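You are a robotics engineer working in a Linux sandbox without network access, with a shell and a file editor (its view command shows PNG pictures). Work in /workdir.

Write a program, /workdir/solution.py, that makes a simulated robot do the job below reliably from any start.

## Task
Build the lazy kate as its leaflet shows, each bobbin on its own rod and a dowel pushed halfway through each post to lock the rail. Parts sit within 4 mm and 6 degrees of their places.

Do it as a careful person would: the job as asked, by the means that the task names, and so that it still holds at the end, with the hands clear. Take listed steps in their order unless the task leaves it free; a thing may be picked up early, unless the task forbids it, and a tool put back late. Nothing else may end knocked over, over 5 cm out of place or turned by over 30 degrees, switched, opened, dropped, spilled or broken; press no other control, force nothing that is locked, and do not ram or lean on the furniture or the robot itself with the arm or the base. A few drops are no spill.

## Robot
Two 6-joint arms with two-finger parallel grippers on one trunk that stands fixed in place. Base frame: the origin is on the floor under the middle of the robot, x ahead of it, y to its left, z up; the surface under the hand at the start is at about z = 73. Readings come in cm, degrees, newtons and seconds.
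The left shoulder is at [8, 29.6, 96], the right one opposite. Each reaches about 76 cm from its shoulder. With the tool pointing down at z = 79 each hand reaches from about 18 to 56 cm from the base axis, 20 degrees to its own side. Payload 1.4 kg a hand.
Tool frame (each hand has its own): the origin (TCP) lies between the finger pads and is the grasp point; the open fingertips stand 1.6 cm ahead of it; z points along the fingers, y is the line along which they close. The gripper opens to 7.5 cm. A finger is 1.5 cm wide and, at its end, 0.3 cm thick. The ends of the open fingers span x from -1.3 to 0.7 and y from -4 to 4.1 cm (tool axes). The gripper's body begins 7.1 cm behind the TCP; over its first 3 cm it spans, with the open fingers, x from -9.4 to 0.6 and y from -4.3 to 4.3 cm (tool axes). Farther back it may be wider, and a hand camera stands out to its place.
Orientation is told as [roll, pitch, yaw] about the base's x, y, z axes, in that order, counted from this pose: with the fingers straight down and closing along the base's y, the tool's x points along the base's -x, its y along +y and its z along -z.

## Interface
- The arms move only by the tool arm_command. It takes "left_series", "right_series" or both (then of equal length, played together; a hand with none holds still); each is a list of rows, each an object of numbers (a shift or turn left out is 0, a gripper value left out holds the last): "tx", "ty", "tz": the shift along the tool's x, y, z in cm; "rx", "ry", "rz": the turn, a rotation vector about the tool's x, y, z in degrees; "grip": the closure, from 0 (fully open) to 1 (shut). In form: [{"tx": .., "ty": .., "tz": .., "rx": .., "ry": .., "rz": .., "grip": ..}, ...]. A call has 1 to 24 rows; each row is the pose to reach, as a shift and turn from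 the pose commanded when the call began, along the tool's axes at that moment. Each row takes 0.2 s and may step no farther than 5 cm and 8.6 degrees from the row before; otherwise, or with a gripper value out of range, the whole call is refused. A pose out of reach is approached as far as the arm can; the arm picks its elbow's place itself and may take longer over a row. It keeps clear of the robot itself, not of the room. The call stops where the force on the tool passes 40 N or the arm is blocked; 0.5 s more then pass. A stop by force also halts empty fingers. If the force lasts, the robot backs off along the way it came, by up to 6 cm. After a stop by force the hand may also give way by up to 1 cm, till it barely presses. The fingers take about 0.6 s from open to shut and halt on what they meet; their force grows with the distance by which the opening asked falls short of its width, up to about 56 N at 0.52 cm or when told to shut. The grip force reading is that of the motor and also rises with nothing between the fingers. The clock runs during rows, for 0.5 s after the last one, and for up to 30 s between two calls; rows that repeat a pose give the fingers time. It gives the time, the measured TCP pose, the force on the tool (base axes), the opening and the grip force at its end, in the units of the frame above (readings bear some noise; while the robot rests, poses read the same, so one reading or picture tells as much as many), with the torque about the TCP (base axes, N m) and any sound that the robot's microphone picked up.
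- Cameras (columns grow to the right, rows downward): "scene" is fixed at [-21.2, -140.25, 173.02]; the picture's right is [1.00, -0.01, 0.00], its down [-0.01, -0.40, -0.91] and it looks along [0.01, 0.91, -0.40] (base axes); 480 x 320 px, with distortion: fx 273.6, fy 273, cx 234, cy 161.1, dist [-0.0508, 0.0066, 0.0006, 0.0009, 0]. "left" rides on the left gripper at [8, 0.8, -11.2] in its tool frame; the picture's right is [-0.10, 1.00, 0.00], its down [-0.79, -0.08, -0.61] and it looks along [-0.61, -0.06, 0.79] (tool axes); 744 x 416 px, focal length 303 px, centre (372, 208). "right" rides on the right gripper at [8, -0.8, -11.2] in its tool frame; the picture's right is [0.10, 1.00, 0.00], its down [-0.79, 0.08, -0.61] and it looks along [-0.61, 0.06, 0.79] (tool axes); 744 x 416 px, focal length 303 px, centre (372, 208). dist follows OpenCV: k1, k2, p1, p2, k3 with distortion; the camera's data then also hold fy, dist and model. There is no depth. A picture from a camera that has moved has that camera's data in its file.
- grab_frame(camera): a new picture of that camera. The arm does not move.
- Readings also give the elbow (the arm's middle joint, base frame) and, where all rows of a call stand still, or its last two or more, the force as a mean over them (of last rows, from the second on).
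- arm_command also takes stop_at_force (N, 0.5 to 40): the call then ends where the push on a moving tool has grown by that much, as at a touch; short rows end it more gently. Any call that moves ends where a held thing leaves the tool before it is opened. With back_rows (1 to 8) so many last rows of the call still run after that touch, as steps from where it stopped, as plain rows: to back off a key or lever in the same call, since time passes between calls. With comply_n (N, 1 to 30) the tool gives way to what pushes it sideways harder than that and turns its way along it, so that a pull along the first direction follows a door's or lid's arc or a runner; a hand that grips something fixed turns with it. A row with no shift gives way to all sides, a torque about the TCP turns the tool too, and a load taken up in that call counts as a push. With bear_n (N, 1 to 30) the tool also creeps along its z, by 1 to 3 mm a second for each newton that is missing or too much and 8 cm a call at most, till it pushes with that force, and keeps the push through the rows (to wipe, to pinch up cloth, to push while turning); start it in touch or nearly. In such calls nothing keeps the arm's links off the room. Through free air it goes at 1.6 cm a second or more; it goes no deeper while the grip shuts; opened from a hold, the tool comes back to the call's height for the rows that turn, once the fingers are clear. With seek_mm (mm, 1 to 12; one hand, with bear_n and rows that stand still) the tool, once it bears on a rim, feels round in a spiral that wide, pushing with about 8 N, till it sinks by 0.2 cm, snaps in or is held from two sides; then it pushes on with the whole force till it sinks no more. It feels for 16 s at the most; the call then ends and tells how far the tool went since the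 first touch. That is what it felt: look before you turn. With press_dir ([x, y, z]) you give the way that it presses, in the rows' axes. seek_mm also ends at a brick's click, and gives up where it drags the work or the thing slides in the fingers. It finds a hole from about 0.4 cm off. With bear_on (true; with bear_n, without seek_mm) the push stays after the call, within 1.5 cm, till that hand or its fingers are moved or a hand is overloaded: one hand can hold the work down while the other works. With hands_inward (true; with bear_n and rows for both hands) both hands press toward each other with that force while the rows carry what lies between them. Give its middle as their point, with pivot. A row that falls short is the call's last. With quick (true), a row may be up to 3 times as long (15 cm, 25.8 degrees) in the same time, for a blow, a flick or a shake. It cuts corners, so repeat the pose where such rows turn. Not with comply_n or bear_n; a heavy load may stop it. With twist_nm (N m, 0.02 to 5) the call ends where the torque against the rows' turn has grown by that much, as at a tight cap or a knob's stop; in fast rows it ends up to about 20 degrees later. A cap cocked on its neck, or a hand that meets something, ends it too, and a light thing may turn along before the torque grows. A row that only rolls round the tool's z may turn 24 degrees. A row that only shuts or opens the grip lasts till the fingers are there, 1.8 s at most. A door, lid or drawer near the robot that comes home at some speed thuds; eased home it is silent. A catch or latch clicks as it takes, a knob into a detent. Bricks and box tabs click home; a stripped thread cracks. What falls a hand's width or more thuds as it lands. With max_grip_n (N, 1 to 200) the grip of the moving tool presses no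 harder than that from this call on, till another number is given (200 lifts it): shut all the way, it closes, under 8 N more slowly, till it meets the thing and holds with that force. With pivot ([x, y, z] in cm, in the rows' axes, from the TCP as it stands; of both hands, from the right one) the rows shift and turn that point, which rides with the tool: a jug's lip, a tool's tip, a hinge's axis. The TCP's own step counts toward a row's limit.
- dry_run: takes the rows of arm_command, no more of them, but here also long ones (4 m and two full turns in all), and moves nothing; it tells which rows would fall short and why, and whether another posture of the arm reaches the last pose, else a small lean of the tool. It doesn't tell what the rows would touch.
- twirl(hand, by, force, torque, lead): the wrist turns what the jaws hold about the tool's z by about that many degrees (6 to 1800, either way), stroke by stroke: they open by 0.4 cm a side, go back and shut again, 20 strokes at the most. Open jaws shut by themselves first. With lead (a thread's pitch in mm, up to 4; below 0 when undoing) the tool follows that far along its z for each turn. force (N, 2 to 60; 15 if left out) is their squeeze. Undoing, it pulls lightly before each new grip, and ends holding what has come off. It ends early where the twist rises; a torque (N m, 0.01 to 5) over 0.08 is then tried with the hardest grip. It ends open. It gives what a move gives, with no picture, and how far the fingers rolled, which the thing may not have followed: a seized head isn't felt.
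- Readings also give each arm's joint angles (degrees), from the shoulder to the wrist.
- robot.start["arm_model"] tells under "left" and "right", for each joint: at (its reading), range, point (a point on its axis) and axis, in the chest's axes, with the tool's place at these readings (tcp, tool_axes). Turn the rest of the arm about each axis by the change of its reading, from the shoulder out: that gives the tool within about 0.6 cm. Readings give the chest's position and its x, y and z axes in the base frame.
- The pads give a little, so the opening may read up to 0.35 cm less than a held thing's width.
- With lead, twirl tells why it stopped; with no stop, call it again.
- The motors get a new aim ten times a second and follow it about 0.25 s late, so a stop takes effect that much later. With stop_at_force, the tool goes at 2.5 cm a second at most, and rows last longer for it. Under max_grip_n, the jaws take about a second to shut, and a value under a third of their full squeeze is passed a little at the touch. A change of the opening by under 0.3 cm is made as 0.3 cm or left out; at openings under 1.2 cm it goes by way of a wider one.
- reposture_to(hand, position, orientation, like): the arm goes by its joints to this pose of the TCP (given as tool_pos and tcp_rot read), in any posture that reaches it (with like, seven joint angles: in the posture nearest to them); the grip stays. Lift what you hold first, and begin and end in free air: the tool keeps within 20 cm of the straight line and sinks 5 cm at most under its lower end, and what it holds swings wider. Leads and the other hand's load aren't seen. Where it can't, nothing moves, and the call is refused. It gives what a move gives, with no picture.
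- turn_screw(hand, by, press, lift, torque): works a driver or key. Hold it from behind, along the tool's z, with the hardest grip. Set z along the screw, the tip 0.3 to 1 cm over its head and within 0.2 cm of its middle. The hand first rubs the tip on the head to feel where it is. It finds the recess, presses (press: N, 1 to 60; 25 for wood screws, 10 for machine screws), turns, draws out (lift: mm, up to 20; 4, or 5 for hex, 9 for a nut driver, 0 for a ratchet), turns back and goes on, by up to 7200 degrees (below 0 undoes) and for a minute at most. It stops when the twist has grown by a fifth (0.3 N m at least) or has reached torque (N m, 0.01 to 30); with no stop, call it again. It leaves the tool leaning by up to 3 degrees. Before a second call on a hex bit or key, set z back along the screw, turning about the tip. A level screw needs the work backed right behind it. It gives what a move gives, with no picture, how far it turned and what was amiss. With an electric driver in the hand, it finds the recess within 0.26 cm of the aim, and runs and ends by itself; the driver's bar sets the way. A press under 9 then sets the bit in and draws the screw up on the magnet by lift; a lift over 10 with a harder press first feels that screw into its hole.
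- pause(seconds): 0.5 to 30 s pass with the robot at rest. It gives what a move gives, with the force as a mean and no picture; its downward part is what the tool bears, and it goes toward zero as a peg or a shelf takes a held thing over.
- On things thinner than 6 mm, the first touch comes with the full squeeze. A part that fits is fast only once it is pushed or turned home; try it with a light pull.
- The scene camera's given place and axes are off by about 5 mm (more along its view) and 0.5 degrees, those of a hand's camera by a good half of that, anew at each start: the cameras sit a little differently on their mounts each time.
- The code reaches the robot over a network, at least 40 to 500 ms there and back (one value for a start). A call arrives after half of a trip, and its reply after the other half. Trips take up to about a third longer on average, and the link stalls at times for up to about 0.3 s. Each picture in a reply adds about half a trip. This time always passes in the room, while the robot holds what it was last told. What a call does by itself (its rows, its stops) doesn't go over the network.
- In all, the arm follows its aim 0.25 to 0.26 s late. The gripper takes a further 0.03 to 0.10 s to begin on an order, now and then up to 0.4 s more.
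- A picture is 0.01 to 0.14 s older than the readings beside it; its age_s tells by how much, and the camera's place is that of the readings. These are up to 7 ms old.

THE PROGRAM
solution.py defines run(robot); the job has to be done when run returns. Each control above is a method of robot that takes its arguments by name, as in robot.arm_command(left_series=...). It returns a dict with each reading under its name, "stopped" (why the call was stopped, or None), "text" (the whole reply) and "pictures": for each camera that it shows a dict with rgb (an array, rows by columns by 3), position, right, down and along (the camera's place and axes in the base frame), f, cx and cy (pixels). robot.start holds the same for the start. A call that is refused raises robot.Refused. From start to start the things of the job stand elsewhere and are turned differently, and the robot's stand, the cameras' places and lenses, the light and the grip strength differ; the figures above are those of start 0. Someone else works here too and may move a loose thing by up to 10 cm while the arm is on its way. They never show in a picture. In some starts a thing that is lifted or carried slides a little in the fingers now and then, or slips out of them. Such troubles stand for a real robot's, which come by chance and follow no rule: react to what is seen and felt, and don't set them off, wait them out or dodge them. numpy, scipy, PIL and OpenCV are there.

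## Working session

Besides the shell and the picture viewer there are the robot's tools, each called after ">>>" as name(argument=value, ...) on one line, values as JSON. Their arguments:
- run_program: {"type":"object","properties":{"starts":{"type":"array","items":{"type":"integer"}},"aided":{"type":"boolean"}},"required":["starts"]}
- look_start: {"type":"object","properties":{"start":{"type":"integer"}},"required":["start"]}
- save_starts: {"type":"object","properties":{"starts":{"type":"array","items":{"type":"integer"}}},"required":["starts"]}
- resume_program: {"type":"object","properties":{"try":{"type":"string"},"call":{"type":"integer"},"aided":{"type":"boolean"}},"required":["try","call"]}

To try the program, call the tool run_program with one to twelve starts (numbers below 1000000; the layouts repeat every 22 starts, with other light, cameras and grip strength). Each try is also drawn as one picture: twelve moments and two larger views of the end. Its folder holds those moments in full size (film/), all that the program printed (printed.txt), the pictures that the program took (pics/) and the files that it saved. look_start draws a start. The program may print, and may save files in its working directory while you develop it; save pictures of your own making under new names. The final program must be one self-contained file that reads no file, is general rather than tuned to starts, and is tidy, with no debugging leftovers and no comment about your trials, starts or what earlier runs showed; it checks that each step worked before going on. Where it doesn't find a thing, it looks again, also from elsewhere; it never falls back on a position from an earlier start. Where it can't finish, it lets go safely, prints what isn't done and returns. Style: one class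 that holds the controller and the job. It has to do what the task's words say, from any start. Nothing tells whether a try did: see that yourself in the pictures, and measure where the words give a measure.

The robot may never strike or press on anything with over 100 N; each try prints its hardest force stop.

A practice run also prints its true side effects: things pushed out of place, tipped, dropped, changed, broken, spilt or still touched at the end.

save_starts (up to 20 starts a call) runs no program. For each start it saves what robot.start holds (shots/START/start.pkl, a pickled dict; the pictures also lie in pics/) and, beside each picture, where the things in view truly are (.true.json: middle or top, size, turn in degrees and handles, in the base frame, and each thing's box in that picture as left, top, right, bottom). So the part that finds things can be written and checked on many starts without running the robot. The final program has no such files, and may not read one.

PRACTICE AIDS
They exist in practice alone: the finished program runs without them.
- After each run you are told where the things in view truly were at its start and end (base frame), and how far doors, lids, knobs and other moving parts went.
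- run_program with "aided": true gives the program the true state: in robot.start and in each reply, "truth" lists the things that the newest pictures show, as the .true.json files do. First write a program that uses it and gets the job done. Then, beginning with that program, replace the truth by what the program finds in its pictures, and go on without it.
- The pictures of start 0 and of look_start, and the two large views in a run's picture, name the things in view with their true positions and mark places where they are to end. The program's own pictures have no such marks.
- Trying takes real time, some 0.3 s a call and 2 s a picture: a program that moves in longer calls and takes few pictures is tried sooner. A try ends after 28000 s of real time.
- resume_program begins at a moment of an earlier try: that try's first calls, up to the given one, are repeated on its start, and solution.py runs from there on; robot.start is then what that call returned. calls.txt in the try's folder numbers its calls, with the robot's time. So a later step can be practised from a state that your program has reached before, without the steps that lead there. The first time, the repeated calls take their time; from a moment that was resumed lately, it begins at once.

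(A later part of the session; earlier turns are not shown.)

>>> run_program(starts=[161,162,163,164,165,166,167,168,169,170,171,172])

```text
start 161: the program ran to its end; ended at 1414 s after 671 calls; force stops 0; side effects: none; picture: runs/042_start161/film.png
truly, at the start (base frame, cm): leather brake washer middle [36.5, 41.0, 74.9], turned -90.0 degrees; red plying bobbin middle [50.3, -36.4, 78.9], turned 42.0 degrees; steel bobbin rod middle [56.5, 33.5, 81.4], turned -90.0 degrees; leather brake washer middle [36.5, 33.5, 74.9], turned -90.0 degrees; yellow plying bobbin middle [30.4, -36.0, 78.9], turned -107.0 degrees; steel bobbin rod middle [56.5, 27.0, 81.4], turned -90.0 degrees; leather brake washer middle [36.5, 26.0, 74.9], turned -90.0 degrees; blue plying bobbin middle [48.0, -22.8, 78.9], turned -113.0 degrees; end post middle [46.5, 38.0, 82.3], turned -90.0 degrees; locking dowel middle [34.0, -21.0, 75.4], turned -90.0 degrees; end post middle [46.5, 29.0, 82.3], turned -90.0 degrees; locking dowel middle [34.0, -27.0, 75.4], turned -90.0 degrees; top rail middle [32.5, 3.0, 75.3], turned -90.0 degrees; wooden yarn guide middle [56.5, -34.0, 78.3], turned -90.0 degrees; black tension peg middle [56.8, -29.5, 76.2], turned -155.0 degrees; lazy kate base middle [46.5, 3.0, 75.1], turned -90.0 degrees
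truly, at the end (base frame, cm): steel bobbin rod middle [47.7, 10.0, 81.9], turned -103.0 degrees; red plying bobbin middle [47.7, 9.9, 81.8], turned 119.0 degrees; steel bobbin rod middle [47.8, 2.9, 81.9], turned -123.0 degrees; yellow plying bobbin middle [47.8, 2.9, 81.8], turned -59.0 degrees; steel bobbin rod middle [47.8, -4.1, 81.9], turned -135.0 degrees; blue plying bobbin middle [47.8, -4.1, 81.8], turned -35.0 degrees; end post middle [47.7, 15.8, 82.7], turned -90.0 degrees; locking dowel middle [47.8, -9.9, 89.1], turned -90.0 degrees; end post middle [47.7, -9.8, 82.7], turned -90.0 degrees; locking dowel middle [47.7, 15.8, 89.1], turned -89.0 degrees; top rail middle [47.8, 3.0, 88.1], turned -90.0 degrees; wooden yarn guide middle [42.9, -0.5, 78.9], turned -91.0 degrees; black tension peg middle [43.1, 13.0, 77.0], turned -97.0 degrees; lazy kate base middle [46.6, 3.0, 75.1], turned -90.0 degrees
The lazy kate is built.

start 162: the program ran to its end; ended at 1273 s after 682 calls; force stops 0; side effects: none; picture: runs/042_start162/film.png
truly, at the start (base frame, cm): leather brake washer middle [36.5, 31.0, 74.9], turned -90.0 degrees; red plying bobbin middle [55.3, -58.8, 75.7], turned 5.0 degrees; steel bobbin rod middle [56.5, 23.5, 81.4], turned -90.0 degrees; leather brake washer middle [36.5, 23.5, 74.9], turned -90.0 degrees; yellow plying bobbin middle [60.1, -17.8, 78.9], turned 84.0 degrees; steel bobbin rod middle [56.5, 17.0, 81.4], turned -90.0 degrees; leather brake washer middle [36.5, 16.0, 74.9], turned -90.0 degrees; blue plying bobbin middle [46.6, -29.2, 78.9], turned -80.0 degrees; end post middle [46.5, 28.0, 82.3], turned -90.0 degrees; locking dowel middle [34.0, -31.0, 75.4], turned -90.0 degrees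; end post middle [46.5, 19.0, 82.3], turned -90.0 degrees; locking dowel middle [34.0, -37.0, 75.4], turned -90.0 degrees; top rail middle [34.1, -11.7, 75.1], turned 77.0 degrees; wooden yarn guide middle [56.5, -44.0, 78.3], turned -90.0 degrees; drop spindle middle [-5.3, 72.4, 108.4], turned -90.0 degrees; bobbin of grey yarn middle [-2.0, 67.4, 77.9], turned 30.0 degrees
truly, at the end (base frame, cm): steel bobbin rod middle [47.8, -0.1, 81.9], turned -77.0 degrees; red plying bobbin middle [47.8, -0.1, 81.8], turned 43.0 degrees; steel bobbin rod middle [47.8, -7.0, 81.9], turned -136.0 degrees; yellow plying bobbin middle [47.8, -7.0, 81.8], turned 23.0 degrees; steel bobbin rod middle [47.8, -14.0, 81.9], turned -121.0 degrees; blue plying bobbin middle [47.8, -14.0, 81.8], turned 9.0 degrees; end post middle [47.8, 5.8, 82.7], turned -90.0 degrees; locking dowel middle [47.8, -19.8, 89.1], turned -90.0 degrees; end post middle [47.8, -19.8, 82.7], turned -90.0 degrees; locking dowel middle [47.9, 5.9, 89.1], turned -91.0 degrees; top rail middle [47.8, -7.0, 88.1], turned 90.0 degrees; wooden yarn guide middle [42.9, -10.5, 78.9], turned -91.0 degrees; black tension peg middle [43.1, 3.0, 77.0], turned -69.0 degrees; lazy kate base middle [46.6, -7.0, 75.1], turned -90.0 degrees
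The lazy kate is built.

start 163: the program ran to its end; ended at 1143 s after 707 calls; force stops 0; side effects: none; picture: runs/042_start163/film.png
truly, at the start (base frame, cm): leather brake washer middle [31.5, 41.0, 74.9], turned -90.0 degrees; red plying bobbin middle [43.2, -31.1, 78.9], turned 169.0 degrees; steel bobbin rod middle [51.5, 33.5, 81.4], turned -90.0 degrees; leather brake washer middle [31.5, 33.5, 74.9], turned -90.0 degrees; yellow plying bobbin middle [61.0, -23.2, 78.9], turned 142.0 degrees; steel bobbin rod middle [51.5, 27.0, 81.4], turned -90.0 degrees; leather brake washer middle [31.5, 26.0, 74.9], turned -90.0 degrees; blue plying bobbin middle [24.1, -34.3, 78.9], turned -25.0 degrees; end post middle [41.5, 38.0, 82.3], turned -90.0 degrees; locking dowel middle [29.0, -21.0, 75.4], turned -90.0 degrees; end post middle [41.5, 29.0, 82.3], turned -90.0 degrees; locking dowel middle [29.0, -27.0, 75.4], turned -90.0 degrees; top rail middle [26.6, 6.4, 75.3], turned 90.0 degrees; wooden yarn guide middle [51.5, -34.0, 78.3], turned -90.0 degrees; black tension peg middle [32.1, -3.2, 76.2], turned 124.0 degrees; lazy kate base middle [41.5, 3.0, 75.1], turned -90.0 degrees
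truly, at the end (base frame, cm): steel bobbin rod middle [42.8, 9.9, 81.9], turned -91.0 degrees; red plying bobbin middle [42.8, 9.9, 81.8], turned -134.0 degrees; steel bobbin rod middle [42.7, 2.9, 81.9], turned -120.0 degrees; yellow plying bobbin middle [42.8, 3.0, 81.8], turned -155.0 degrees; steel bobbin rod middle [42.7, -4.0, 81.9], turned -137.0 degrees; blue plying bobbin middle [42.8, -4.0, 81.8], turned -20.0 degrees; end post middle [42.7, 15.8, 82.7], turned -90.0 degrees; locking dowel middle [42.8, -9.8, 89.1], turned -89.0 degrees; end post middle [42.8, -9.8, 82.7], turned -90.0 degrees; locking dowel middle [42.8, 15.8, 89.1], turned -91.0 degrees; top rail middle [42.7, 3.0, 88.1], turned 90.0 degrees; wooden yarn guide middle [37.8, -0.5, 78.9], turned -90.0 degrees; black tension peg middle [38.1, 13.0, 77.0], turned 175.0 degrees; lazy kate base middle [41.6, 2.9, 75.1], turned -90.0 degrees
The lazy kate is built.

start 164: the program ran to its end; ended at 950 s after 625 calls; force stops 0; side effects: none; picture: runs/042_start164/film.png
truly, at the start (base frame, cm): steel bobbin rod middle [56.5, 35.0, 81.4], turned -90.0 degrees; leather brake washer middle [36.5, 36.0, 74.9], turned -90.0 degrees; red plying bobbin middle [32.6, -44.8, 78.9], turned -167.0 degrees; steel bobbin rod middle [56.5, 28.5, 81.4], turned -90.0 degrees; leather brake washer middle [36.5, 28.5, 74.9], turned -90.0 degrees; yellow plying bobbin middle [59.3, 6.4, 78.9], turned -140.0 degrees; steel bobbin rod middle [56.5, 22.0, 81.4], turned -90.0 degrees; leather brake washer middle [36.5, 21.0, 74.9], turned -90.0 degrees; blue plying bobbin middle [60.6, -30.1, 78.9], turned -138.0 degrees; end post middle [46.5, 33.0, 82.3], turned -90.0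 degrees; locking dowel middle [34.0, -26.0, 75.4], turned -90.0 degrees; end post middle [46.5, 24.0, 82.3], turned -90.0 degrees; locking dowel middle [34.0, -32.0, 75.4], turned -90.0 degrees; top rail middle [32.5, -6.6, 75.1], turned 110.0 degrees; wooden yarn guide middle [56.5, -39.0, 78.3], turned -90.0 degrees; black tension peg middle [49.5, -46.2, 75.3], turned -29.0 degrees
truly, at the end (base frame, cm): steel bobbin rod middle [47.8, 5.0, 81.9], turned -76.0 degrees; red plying bobbin middle [47.7, 5.0, 81.8], turned -25.0 degrees; steel bobbin rod middle [47.7, -2.0, 81.9], turned -135.0 degrees; yellow plying bobbin middle [47.8, -2.0, 81.8], turned -147.0 degrees; steel bobbin rod middle [47.7, -9.0, 81.9], turned -122.0 degrees; blue plying bobbin middle [47.7, -9.1, 81.8], turned -61.0 degrees; end post middle [47.8, 10.8, 82.7], turned -90.0 degrees; locking dowel middle [47.8, -14.8, 89.1], turned -90.0 degrees; end post middle [47.8, -14.8, 82.7], turned -90.0 degrees; locking dowel middle [47.8, 10.7, 89.1], turned -90.0 degrees; top rail middle [47.8, -2.0, 88.1], turned 90.0 degrees; wooden yarn guide middle [42.9, -5.5, 78.9], turned -90.0 degrees; black tension peg middle [43.1, 8.0, 77.0], turned -11.0 degrees
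The lazy kate is built.

start 165: the program ran to its end; ended at 1182 s after 701 calls; force stops 0; side effects: none; picture: runs/042_start165/film.png
truly, at the start (base frame, cm): steel bobbin rod middle [56.5, 45.0, 81.4], turned -90.0 degrees; leather brake washer middle [36.5, 46.0, 74.9], turned -90.0 degrees; red plying bobbin middle [53.1, -22.3, 78.9], turned 120.0 degrees; steel bobbin rod middle [56.5, 38.5, 81.4], turned -90.0 degrees; leather brake washer middle [36.5, 38.5, 74.9], turned -90.0 degrees; yellow plying bobbin middle [57.5, 5.5, 78.9], turned 128.0 degrees; steel bobbin rod middle [56.5, 32.0, 81.4], turned -90.0 degrees; leather brake washer middle [36.5, 31.0, 74.9], turned -90.0 degrees; blue plying bobbin middle [65.2, -24.6, 78.9], turned -66.0 degrees; end post middle [46.5, 43.0, 82.3], turned -90.0 degrees; locking dowel middle [34.0, -16.0, 75.4], turned -90.0 degrees; end post middle [46.5, 34.0, 82.3], turned -90.0 degrees; locking dowel middle [34.0, -22.0, 75.4], turned -90.0 degrees; top rail middle [41.3, -11.3, 74.5], turned -177.0 degrees; wooden yarn guide middle [56.5, -29.0, 78.3], turned -90.0 degrees; black tension peg middle [37.2, -4.0, 76.2], turned 66.0 degrees
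truly, at the end (base frame, cm): steel bobbin rod middle [47.8, 15.0, 81.9], turned -103.0 degrees; red plying bobbin middle [47.8, 15.1, 81.8], turned 167.0 degrees; steel bobbin rod middle [47.8, 8.0, 81.9], turned -131.0 degrees; yellow plying bobbin middle [47.9, 8.0, 81.8], turned 78.0 degrees; steel bobbin rod middle [47.8, 1.0, 81.9], turned -123.0 degrees; blue plying bobbin middle [47.9, 1.0, 81.8], turned 55.0 degrees; end post middle [47.8, 20.8, 82.7], turned -90.0 degrees; locking dowel middle [47.9, -4.8, 89.1], turned -90.0 degrees; end post middle [47.8, -4.8, 82.7], turned -91.0 degrees; locking dowel middle [47.9, 20.8, 89.1], turned -90.0 degrees; top rail middle [47.8, 8.0, 88.1], turned -90.0 degrees; wooden yarn guide middle [42.9, 4.5, 78.9], turned -90.0 degrees; black tension peg middle [43.1, 18.0, 77.0], turned 48.0 degrees; lazy kate base middle [46.6, 8.0, 75.1], turned -90.0 degrees
The lazy kate is built.

start 166: the program ran to its end; ended at 1034 s after 670 calls; force stops 0; side effects: none; picture: runs/042_start166/film.png
truly, at the start (base frame, cm): leather brake washer middle [36.5, 51.0, 74.9], turned -90.0 degrees; red plying bobbin middle [49.6, -28.0, 78.9], turned -114.0 degrees; steel bobbin rod middle [56.5, 43.5, 81.4], turned -90.0 degrees; leather brake washer middle [36.5, 43.5, 74.9], turned -90.0 degrees; yellow plying bobbin middle [50.8, -12.7, 78.9], turned 146.0 degrees; steel bobbin rod middle [56.5, 37.0, 81.4], turned -90.0 degrees; leather brake washer middle [36.5, 36.0, 74.9], turned -90.0 degrees; blue plying bobbin middle [39.7, -21.9, 78.9], turned 93.0 degrees; end post middle [46.5, 48.0, 82.3], turned -90.0 degrees; locking dowel middle [34.0, -11.0, 75.4], turned -90.0 degrees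; end post middle [46.5, 39.0, 82.3], turned -90.0 degrees; locking dowel middle [34.0, -17.0, 75.4], turned -90.0 degrees; top rail middle [33.1, 11.7, 75.3], turned -100.0 degrees; wooden yarn guide middle [56.5, -24.0, 78.3], turned -90.0 degrees; black tension peg middle [38.9, -5.9, 76.2], turned -88.0 degrees; lazy kate base middle [46.5, 13.0, 75.1], turned -90.0 degrees
truly, at the end (base frame, cm): steel bobbin rod middle [47.8, 20.0, 81.9], turned -103.0 degrees; red plying bobbin middle [47.8, 19.9, 81.8], turned -67.0 degrees; steel bobbin rod middle [47.7, 13.0, 81.9], turned -122.0 degrees; yellow plying bobbin middle [47.8, 13.1, 81.8], turned -178.0 degrees; steel bobbin rod middle [47.8, 6.0, 81.9], turned -117.0 degrees; blue plying bobbin middle [47.8, 6.1, 81.8], turned 63.0 degrees; end post middle [47.8, 25.8, 82.7], turned -90.0 degrees; locking dowel middle [47.9, 0.2, 89.1], turned -90.0 degrees; end post middle [47.8, 0.3, 82.7], turned -90.0 degrees; locking dowel middle [47.8, 25.8, 89.1], turned -90.0 degrees; top rail middle [47.8, 13.0, 88.1], turned -90.0 degrees; wooden yarn guide middle [42.9, 9.5, 78.9], turned -90.0 degrees; black tension peg middle [43.1, 23.0, 77.0], turned -21.0 degrees; lazy kate base middle [46.6, 13.0, 75.1], turned -90.0 degrees
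The lazy kate is built.

start 167: the program ran to its end; ended at 1389 s after 736 calls; force stops 0; side effects: none; picture: runs/042_start167/film.png
truly, at the start (base frame, cm): steel bobbin rod middle [56.5, 40.0, 81.4], turned -90.0 degrees; leather brake washer middle [36.5, 41.0, 74.9], turned -90.0 degrees; red plying bobbin middle [44.0, -33.0, 78.9], turned -94.0 degrees; steel bobbin rod middle [56.5, 33.5, 81.4], turned -90.0 degrees; leather brake washer middle [36.5, 33.5, 74.9], turned -90.0 degrees; yellow plying bobbin middle [34.1, -47.5, 75.7], turned -12.0 degrees; steel bobbin rod middle [56.5, 27.0, 81.4], turned -90.0 degrees; leather brake washer middle [36.5, 26.0, 74.9], turned -90.0 degrees; blue plying bobbin middle [63.1, -35.9, 78.9], turned -88.0 degrees; end post middle [46.5, 38.0, 82.3], turned -90.0 degrees; locking dowel middle [34.0, -21.0, 75.4], turned -90.0 degrees; end post middle [46.5, 29.0, 82.3], turned -90.0 degrees; locking dowel middle [34.0, -27.0, 75.4], turned -90.0 degrees; top rail middle [32.5, 3.0, 75.3], turned -90.0 degrees; wooden yarn guide middle [56.5, -34.0, 78.3], turned -90.0 degrees; black tension peg middle [27.5, -19.1, 76.2], turned -44.0 degrees
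truly, at the end (base frame, cm): steel bobbin rod middle [47.8, 10.0, 81.9], turned -103.0 degrees; red plying bobbin middle [47.7, 10.0, 81.8], turned -5.0 degrees; steel bobbin rod middle [47.8, 3.0, 81.9], turned -124.0 degrees; yellow plying bobbin middle [47.8, 3.0, 81.8], turned 178.0 degrees; steel bobbin rod middle [47.8, -4.0, 81.9], turned -127.0 degrees; blue plying bobbin middle [47.8, -4.0, 81.8], turned -14.0 degrees; end post middle [47.8, 15.8, 82.7], turned -90.0 degrees; locking dowel middle [47.9, -9.8, 89.1], turned -92.0 degrees; end post middle [47.7, -9.8, 82.7], turned -90.0 degrees; locking dowel middle [47.8, 15.8, 89.1], turned -90.0 degrees; top rail middle [47.8, 3.0, 88.1], turned -90.0 degrees; wooden yarn guide middle [42.9, -0.5, 78.9], turned -90.0 degrees; black tension peg middle [43.1, 13.0, 77.0], turned 21.0 degrees
The lazy kate is built.

start 168: the program ran to its end; ended at 1236 s after 684 calls; force stops 0; side effects: none; picture: runs/042_start168/film.png
truly, at the start (base frame, cm): steel bobbin rod middle [51.5, 30.0, 81.4], turned -90.0 degrees; leather brake washer middle [31.5, 31.0, 74.9], turned -90.0 degrees; red plying bobbin middle [39.7, -46.7, 78.9], turned -23.0 degrees; steel bobbin rod middle [51.5, 23.5, 81.4], turned -90.0 degrees; leather brake washer middle [31.5, 23.5, 74.9], turned -90.0 degrees; yellow plying bobbin middle [43.9, -31.7, 78.9], turned -123.0 degrees; steel bobbin rod middle [51.5, 17.0, 81.4], turned -90.0 degrees; leather brake washer middle [31.5, 16.0, 74.9], turned -90.0 degrees; blue plying bobbin middle [23.4, -42.3, 78.9], turned 179.0 degrees; end post middle [41.5, 28.0, 82.3], turned -90.0 degrees; locking dowel middle [29.0, -31.0, 75.4], turned -90.0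 degrees; end post middle [41.5, 19.0, 82.3], turned -90.0 degrees; locking dowel middle [29.0, -37.0, 75.4], turned -90.0 degrees; top rail middle [27.5, -7.0, 75.3], turned -90.0 degrees; wooden yarn guide middle [51.5, -44.0, 78.3], turned -90.0 degrees; black tension peg middle [58.2, -43.5, 76.2], turned 167.0 degrees
truly, at the end (base frame, cm): steel bobbin rod middle [42.8, 0.0, 81.9], turned -76.0 degrees; red plying bobbin middle [42.8, 0.0, 81.8], turned 78.0 degrees; steel bobbin rod middle [42.8, -7.0, 81.9], turned -136.0 degrees; yellow plying bobbin middle [42.8, -7.0, 81.8], turned -84.0 degrees; steel bobbin rod middle [42.7, -14.0, 81.9], turned -121.0 degrees; blue plying bobbin middle [42.8, -14.1, 81.8], turned -18.0 degrees; end post middle [42.8, 5.8, 82.7], turned -90.0 degrees; locking dowel middle [42.8, -19.8, 89.1], turned -91.0 degrees; end post middle [42.7, -19.8, 82.7], turned -91.0 degrees; locking dowel middle [42.7, 5.9, 89.1], turned -90.0 degrees; top rail middle [42.7, -7.0, 88.1], turned -90.0 degrees; wooden yarn guide middle [37.9, -10.5, 78.9], turned -90.0 degrees; black tension peg middle [38.1, 3.1, 77.0], turned -101.0 degrees; lazy kate base middle [41.5, -7.0, 75.1], turned -90.0 degrees
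The lazy kate is built.

start 169: the program ran to its end; ended at 1162 s after 624 calls; force stops 0; side effects: none; picture: runs/042_start169/film.png
truly, at the start (base frame, cm): steel bobbin rod middle [56.5, 35.0, 81.4], turned -90.0 degrees; leather brake washer middle [36.5, 36.0, 74.9], turned -90.0 degrees; red plying bobbin middle [58.4, -29.8, 78.9], turned 9.0 degrees; steel bobbin rod middle [56.5, 28.5, 81.4], turned -90.0 degrees; leather brake washer middle [36.5, 28.5, 74.9], turned -90.0 degrees; yellow plying bobbin middle [59.8, -17.1, 78.9], turned 79.0 degrees; steel bobbin rod middle [56.5, 22.0, 81.4], turned -90.0 degrees; leather brake washer middle [36.5, 21.0, 74.9], turned -90.0 degrees; blue plying bobbin middle [50.5, -28.8, 78.9], turned -2.0 degrees; end post middle [46.5, 33.0, 82.3], turned -90.0 degrees; locking dowel middle [34.0, -26.0, 75.4], turned -90.0 degrees; end post middle [46.5, 24.0, 82.3], turned -90.0 degrees; locking dowel middle [34.0, -32.0, 75.4], turned -90.0 degrees; top rail middle [29.3, -6.2, 74.9], turned -91.0 degrees; wooden yarn guide middle [56.5, -39.0, 78.3], turned -90.0 degrees; black tension peg middle [32.5, -36.7, 76.2], turned 16.0 degrees
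truly, at the end (base frame, cm): steel bobbin rod middle [47.8, 5.0, 81.9], turned -76.0 degrees; red plying bobbin middle [47.8, 5.0, 81.8], turned 68.0 degrees; steel bobbin rod middle [47.8, -2.0, 81.9], turned -125.0 degrees; yellow plying bobbin middle [47.8, -2.0, 81.8], turned 128.0 degrees; steel bobbin rod middle [47.8, -9.0, 81.9], turned -121.0 degrees; blue plying bobbin middle [47.8, -9.0, 81.8], turned 69.0 degrees; end post middle [47.8, 10.8, 82.7], turned -90.0 degrees; locking dowel middle [47.6, -14.9, 89.1], turned -90.0 degrees; end post middle [47.8, -14.8, 82.7], turned -90.0 degrees; locking dowel middle [47.7, 10.7, 89.1], turned -89.0 degrees; top rail middle [47.8, -2.0, 88.1], turned -90.0 degrees; wooden yarn guide middle [42.8, -5.5, 78.9], turned -90.0 degrees; black tension peg middle [43.1, 8.0, 77.0], turned 92.0 degrees
The lazy kate is built.

start 170: the program ran to its end; ended at 991 s after 625 calls; force stops 0; side effects: none; picture: runs/042_start170/film.png
truly, at the start (base frame, cm): steel bobbin rod middle [56.5, 35.0, 81.4], turned -90.0 degrees; leather brake washer middle [36.5, 36.0, 74.9], turned -90.0 degrees; red plying bobbin middle [29.4, -39.4, 78.9], turned -36.0 degrees; steel bobbin rod middle [56.5, 28.5, 81.4], turned -90.0 degrees; leather brake washer middle [36.5, 28.5, 74.9], turned -90.0 degrees; yellow plying bobbin middle [44.2, -30.0, 78.9], turned 166.0 degrees; steel bobbin rod middle [56.5, 22.0, 81.4], turned -90.0 degrees; leather brake washer middle [36.5, 21.0, 74.9], turned -90.0 degrees; blue plying bobbin middle [46.8, -54.0, 75.7], turned 0.0 degrees; end post middle [46.5, 33.0, 82.3], turned -90.0 degrees; locking dowel middle [34.0, -26.0, 75.4], turned -90.0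 degrees; end post middle [46.5, 24.0, 82.3], turned -90.0 degrees; locking dowel middle [34.0, -32.0, 75.4], turned -90.0 degrees; top rail middle [32.5, -2.0, 75.3], turned -90.0 degrees; wooden yarn guide middle [56.5, -39.0, 78.3], turned -90.0 degrees; black tension peg middle [58.7, -43.8, 76.2], turned -86.0 degrees
truly, at the end (base frame, cm): steel bobbin rod middle [47.8, 4.9, 81.9], turned -90.0 degrees; red plying bobbin middle [47.7, 4.9, 81.8], turned 96.0 degrees; steel bobbin rod middle [47.7, -2.1, 81.9], turned -136.0 degrees; yellow plying bobbin middle [47.7, -2.0, 81.8], turned -136.0 degrees; steel bobbin rod middle [47.7, -9.0, 81.9], turned -123.0 degrees; blue plying bobbin middle [47.8, -9.0, 81.8], turned -126.0 degrees; end post middle [47.8, 10.8, 82.7], turned -90.0 degrees; locking dowel middle [47.8, -14.8, 89.1], turned -90.0 degrees; end post middle [47.7, -14.8, 82.7], turned -90.0 degrees; locking dowel middle [47.8, 10.8, 89.1], turned -90.0 degrees; top rail middle [47.8, -2.0, 88.1], turned -90.0 degrees; wooden yarn guide middle [42.9, -5.5, 78.9], turned -89.0 degrees; black tension peg middle [43.0, 8.0, 77.0], turned -107.0 degrees
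The lazy kate is built.

start 171: the program ran to its end; ended at 1324 s after 688 calls; force stops 0; side effects: none; picture: runs/042_start171/film.png
truly, at the start (base frame, cm): steel bobbin rod middle [51.5, 45.0, 81.4], turned -90.0 degrees; leather brake washer middle [31.5, 46.0, 74.9], turned -90.0 degrees; red plying bobbin middle [44.7, -26.0, 78.9], turned 45.0 degrees; leather brake washer middle [31.5, 38.5, 74.9], turned -90.0 degrees; yellow plying bobbin middle [52.9, -14.8, 78.9], turned 176.0 degrees; steel bobbin rod middle [51.5, 32.0, 81.4], turned -90.0 degrees; leather brake washer middle [31.5, 31.0, 74.9], turned -90.0 degrees; blue plying bobbin middle [61.3, -24.1, 78.9], turned -36.0 degrees; end post middle [41.5, 43.0, 82.3], turned -90.0 degrees; locking dowel middle [29.0, -16.0, 75.4], turned -90.0 degrees; end post middle [41.5, 34.0, 82.3], turned -90.0 degrees; locking dowel middle [29.0, -22.0, 75.4], turned -90.0 degrees; top rail middle [27.6, 4.2, 75.1], turned -111.0 degrees; wooden yarn guide middle [51.5, -29.0, 78.3], turned -90.0 degrees; black tension peg middle [33.0, -50.5, 74.1], turned -12.0 degrees; lazy kate base middle [41.5, 8.0, 75.1], turned -90.0 degrees
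truly, at the end (base frame, cm): steel bobbin rod middle [42.7, 15.0, 81.9], turned -91.0 degrees; red plying bobbin middle [42.7, 15.0, 81.8], turned 101.0 degrees; steel bobbin rod middle [42.7, 8.0, 81.9], turned -129.0 degrees; yellow plying bobbin middle [42.7, 7.9, 81.8], turned -146.0 degrees; steel bobbin rod middle [42.7, 1.0, 81.9], turned -134.0 degrees; blue plying bobbin middle [42.7, 0.9, 81.8], turned 6.0 degrees; end post middle [42.7, 20.8, 82.7], turned -90.0 degrees; locking dowel middle [42.8, -4.8, 89.1], turned -90.0 degrees; end post middle [42.8, -4.8, 82.7], turned -90.0 degrees; locking dowel middle [42.7, 20.8, 89.1], turned -90.0 degrees; top rail middle [42.7, 8.0, 88.1], turned -90.0 degrees; wooden yarn guide middle [37.9, 4.5, 78.9], turned -90.0 degrees; black tension peg middle [38.0, 17.9, 77.0], turned 15.0 degrees; lazy kate base middle [41.5, 8.0, 75.1], turned -90.0 degrees; blue work board middle [50.5, 8.0, 74.9], turned -90.0 degrees
The lazy kate is built.

start 172: the program ran to its end; ended at 1066 s after 679 calls; force stops 0; side effects: none; picture: runs/042_start172/film.png
truly, at the start (base frame, cm): steel bobbin rod middle [56.5, 40.0, 81.4], turned -90.0 degrees; leather brake washer middle [36.5, 41.0, 74.9], turned -90.0 degrees; red plying bobbin middle [64.5, -36.2, 78.9], turned -105.0 degrees; steel bobbin rod middle [56.5, 33.5, 81.4], turned -90.0 degrees; leather brake washer middle [36.5, 33.5, 74.9], turned -90.0 degrees; yellow plying bobbin middle [50.8, -23.3, 78.9], turned -7.0 degrees; steel bobbin rod middle [56.5, 27.0, 81.4], turned -90.0 degrees; leather brake washer middle [36.5, 26.0, 74.9], turned -90.0 degrees; blue plying bobbin middle [52.8, -48.7, 75.7], turned 165.0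 degrees; end post middle [46.5, 38.0, 82.3], turned -90.0 degrees; locking dowel middle [34.0, -21.0, 75.4], turned -90.0 degrees; end post middle [46.5, 29.0, 82.3], turned -90.0 degrees; locking dowel middle [34.0, -27.0, 75.4], turned -90.0 degrees; top rail middle [32.5, 3.0, 75.3], turned -90.0 degrees; wooden yarn guide middle [56.5, -34.0, 78.3], turned -90.0 degrees; black tension peg middle [35.9, -38.7, 76.2], turned -13.0 degrees
truly, at the end (base frame, cm): steel bobbin rod middle [47.7, 10.0, 81.9], turned -90.0 degrees; red plying bobbin middle [47.7, 9.9, 81.8], turned -46.0 degrees; steel bobbin rod middle [47.8, 3.0, 81.9], turned -118.0 degrees; yellow plying bobbin middle [47.8, 3.0, 81.8], turned -2.0 degrees; steel bobbin rod middle [47.8, -4.0, 81.9], turned -134.0 degrees; blue plying bobbin middle [47.8, -4.0, 81.8], turned -144.0 degrees; end post middle [47.7, 15.8, 82.7], turned -90.0 degrees; locking dowel middle [47.8, -9.8, 89.1], turned -90.0 degrees; end post middle [47.8, -9.8, 82.7], turned -90.0 degrees; locking dowel middle [47.8, 15.7, 89.1], turned -90.0 degrees; top rail middle [47.8, 2.9, 88.1], turned -90.0 degrees; wooden yarn guide middle [42.9, -0.5, 78.9], turned -91.0 degrees; black tension peg middle [43.1, 13.0, 77.0], turned -20.0 degrees; lazy kate base middle [46.6, 3.0, 75.1], turned -90.0 degrees
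The lazy kate is built.
```

```bash
cd /workdir; for d in runs/042_start*; do echo $d pauses=$(grep -c pause $d/calls.txt) $(cat $d/printed.txt | tr '\n' ' '); done; ls runs/042_start167 runs/042_start167/film; grep -n pause runs/042_start*/calls.txt | cut -c1-160
```

```text
runs/042_start161 pauses=0 The lazy kate is built.
runs/042_start162 pauses=0 The lazy kate is built.
runs/042_start163 pauses=0 The lazy kate is built.
runs/042_start164 pauses=0 The lazy kate is built.
runs/042_start165 pauses=1 The lazy kate is built.
runs/042_start166 pauses=0 The lazy kate is built.
runs/042_start167 pauses=0 The lazy kate is built.
runs/042_start168 pauses=0 The lazy kate is built.
runs/042_start169 pauses=0 The lazy kate is built.
runs/042_start170 pauses=0 The lazy kate is built.
runs/042_start171 pauses=0 The lazy kate is built.
runs/042_start172 pauses=0 The lazy kate is built.
runs/042_start167:
calls.txt
film
film.png
pics
printed.txt
solution.py

runs/042_start167/film:
00_0s.png
01_44s.png
02_97s.png
03_144s.png
04_212s.png
05_337s.png
06_474s.png
07_735s.png
08_859s.png
09_1007s.png
10_1244s.png
11_1389s.png
runs/042_start165/calls.txt:329:329 556.0 s pause
```

View /workdir/runs/042_start167/film.png

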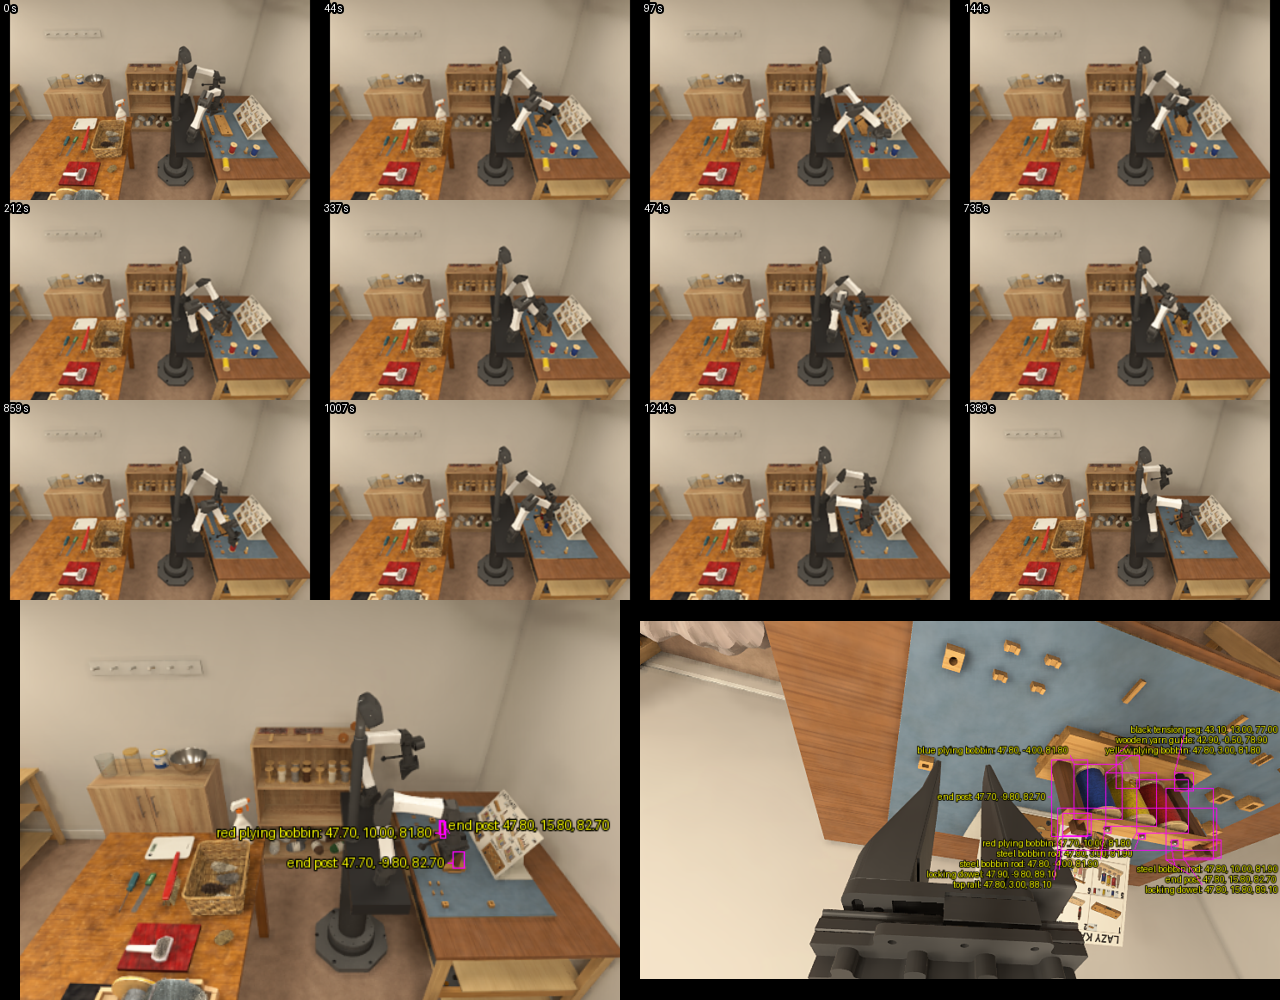

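```bash
cd /workdir; cmp solution.py final_042.py && echo same; grep -n -i -E "trial|start [0-9]|earlier run|debug|truth|open\(|pickle|TODO|print\(" solution.py; echo; grep -n "^class \|^import\|^from" solution.py; sed -n 1,30p solution.py; grep -n "#" solution.py | grep -v -- "-----" | cut -c1-170; python - <<'EOF'
import ast,re
s=open('/workdir/solution.py').read(); t=ast.parse(s)
names=[n.name for n in ast.walk(t) if isinstance(n,ast.FunctionDef)]+[x.id for n in t.body if isinstance(n,ast.Assign) for tg in n.targets for x in ast.walk(tg) if isinstance(x,ast.Name)]
print('unused:',[n for n in set(names) if len(re.findall(r'\b'+n+r'\b',s))<2])
for f in ast.walk(t):
    if isinstance(f,ast.FunctionDef):
        st={x.id for x in ast.walk(f) if isinstance(x,ast.Name) and isinstance(x.ctx,ast.Store)}; ld={x.id for x in ast.walk(f) if isinstance(x,ast.Name) and isinstance(x.ctx,ast.Load)}
        ar={a.arg for a in f.args.args}-{'self'}
        u=(st|ar)-ld-{'_'}
        if u: print(f.name,u)
EOF
```

```text
same
2486:                    print(f'The {arm.side} hand is not clear yet: {error}.')
2496:            print('The lazy kate is built.')
2498:            print(f'Stopped because {error}. Not fitted:', ', '.join(part.name for part in self.unseated))

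6:from functools import partial
7:from itertools import product
8:from types import SimpleNamespace
10:import cv2
11:import numpy as np
12:from scipy.sparse.csgraph import dijkstra
13:from scipy.spatial.transform import Rotation
1431:class LazyKate:
"""Builds the lazy kate with two soft arms, guided by their hand cameras.

Lengths are in cm and angles in degrees. Poses are 4 x 4 matrices. The kit's frame has its origin on the mat
under the middle of the base, with x towards the leaflet, y to the left and z up.
"""
from functools import partial
from itertools import product
from types import SimpleNamespace

import cv2
import numpy as np
from scipy.sparse.csgraph import dijkstra
from scipy.spatial.transform import Rotation

X, Y, Z = np.eye(3)


# ---------------------------------------------------------------- poses

def turn(vector):
    """Rotation matrix of a rotation vector in degrees."""
    return cv2.Rodrigues(np.radians(np.asarray(vector, float)))[0]


def turn_of(matrix):
    """Rotation vector, in degrees, of a rotation matrix or of a pose."""
    return Rotation.from_matrix(matrix[:3, :3]).as_rotvec(degrees=True)


def pose(place=(0, 0, 0), axes=None):
134:# The strips on the mat pass for small wooden parts, and its rim for a rod.
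181:# Shares of an outline from which a fit speaks for a pose, shows a part, finds one anew, and leaves no doubt.
182:# Steel mirrors what is near it, so less of its outline is seen.
523:# A finger's outline from its own camera, as (x, y beyond the pad, z) in the tool frame.
529:# Balls (x, y, z, radius) that cover one finger and the rest of the hand.
806:# An arm's errors, six numbers each: its foot's pose, joint offsets, flex, backlash, passing joint errors,
807:# the tool's pose on the wrist, and the pose of the held part in the fingers.
1015:# A bobbin is held by its top flange, best deep between the fingers, or else by its yarn.
unused: ['__init__', 'run']
```

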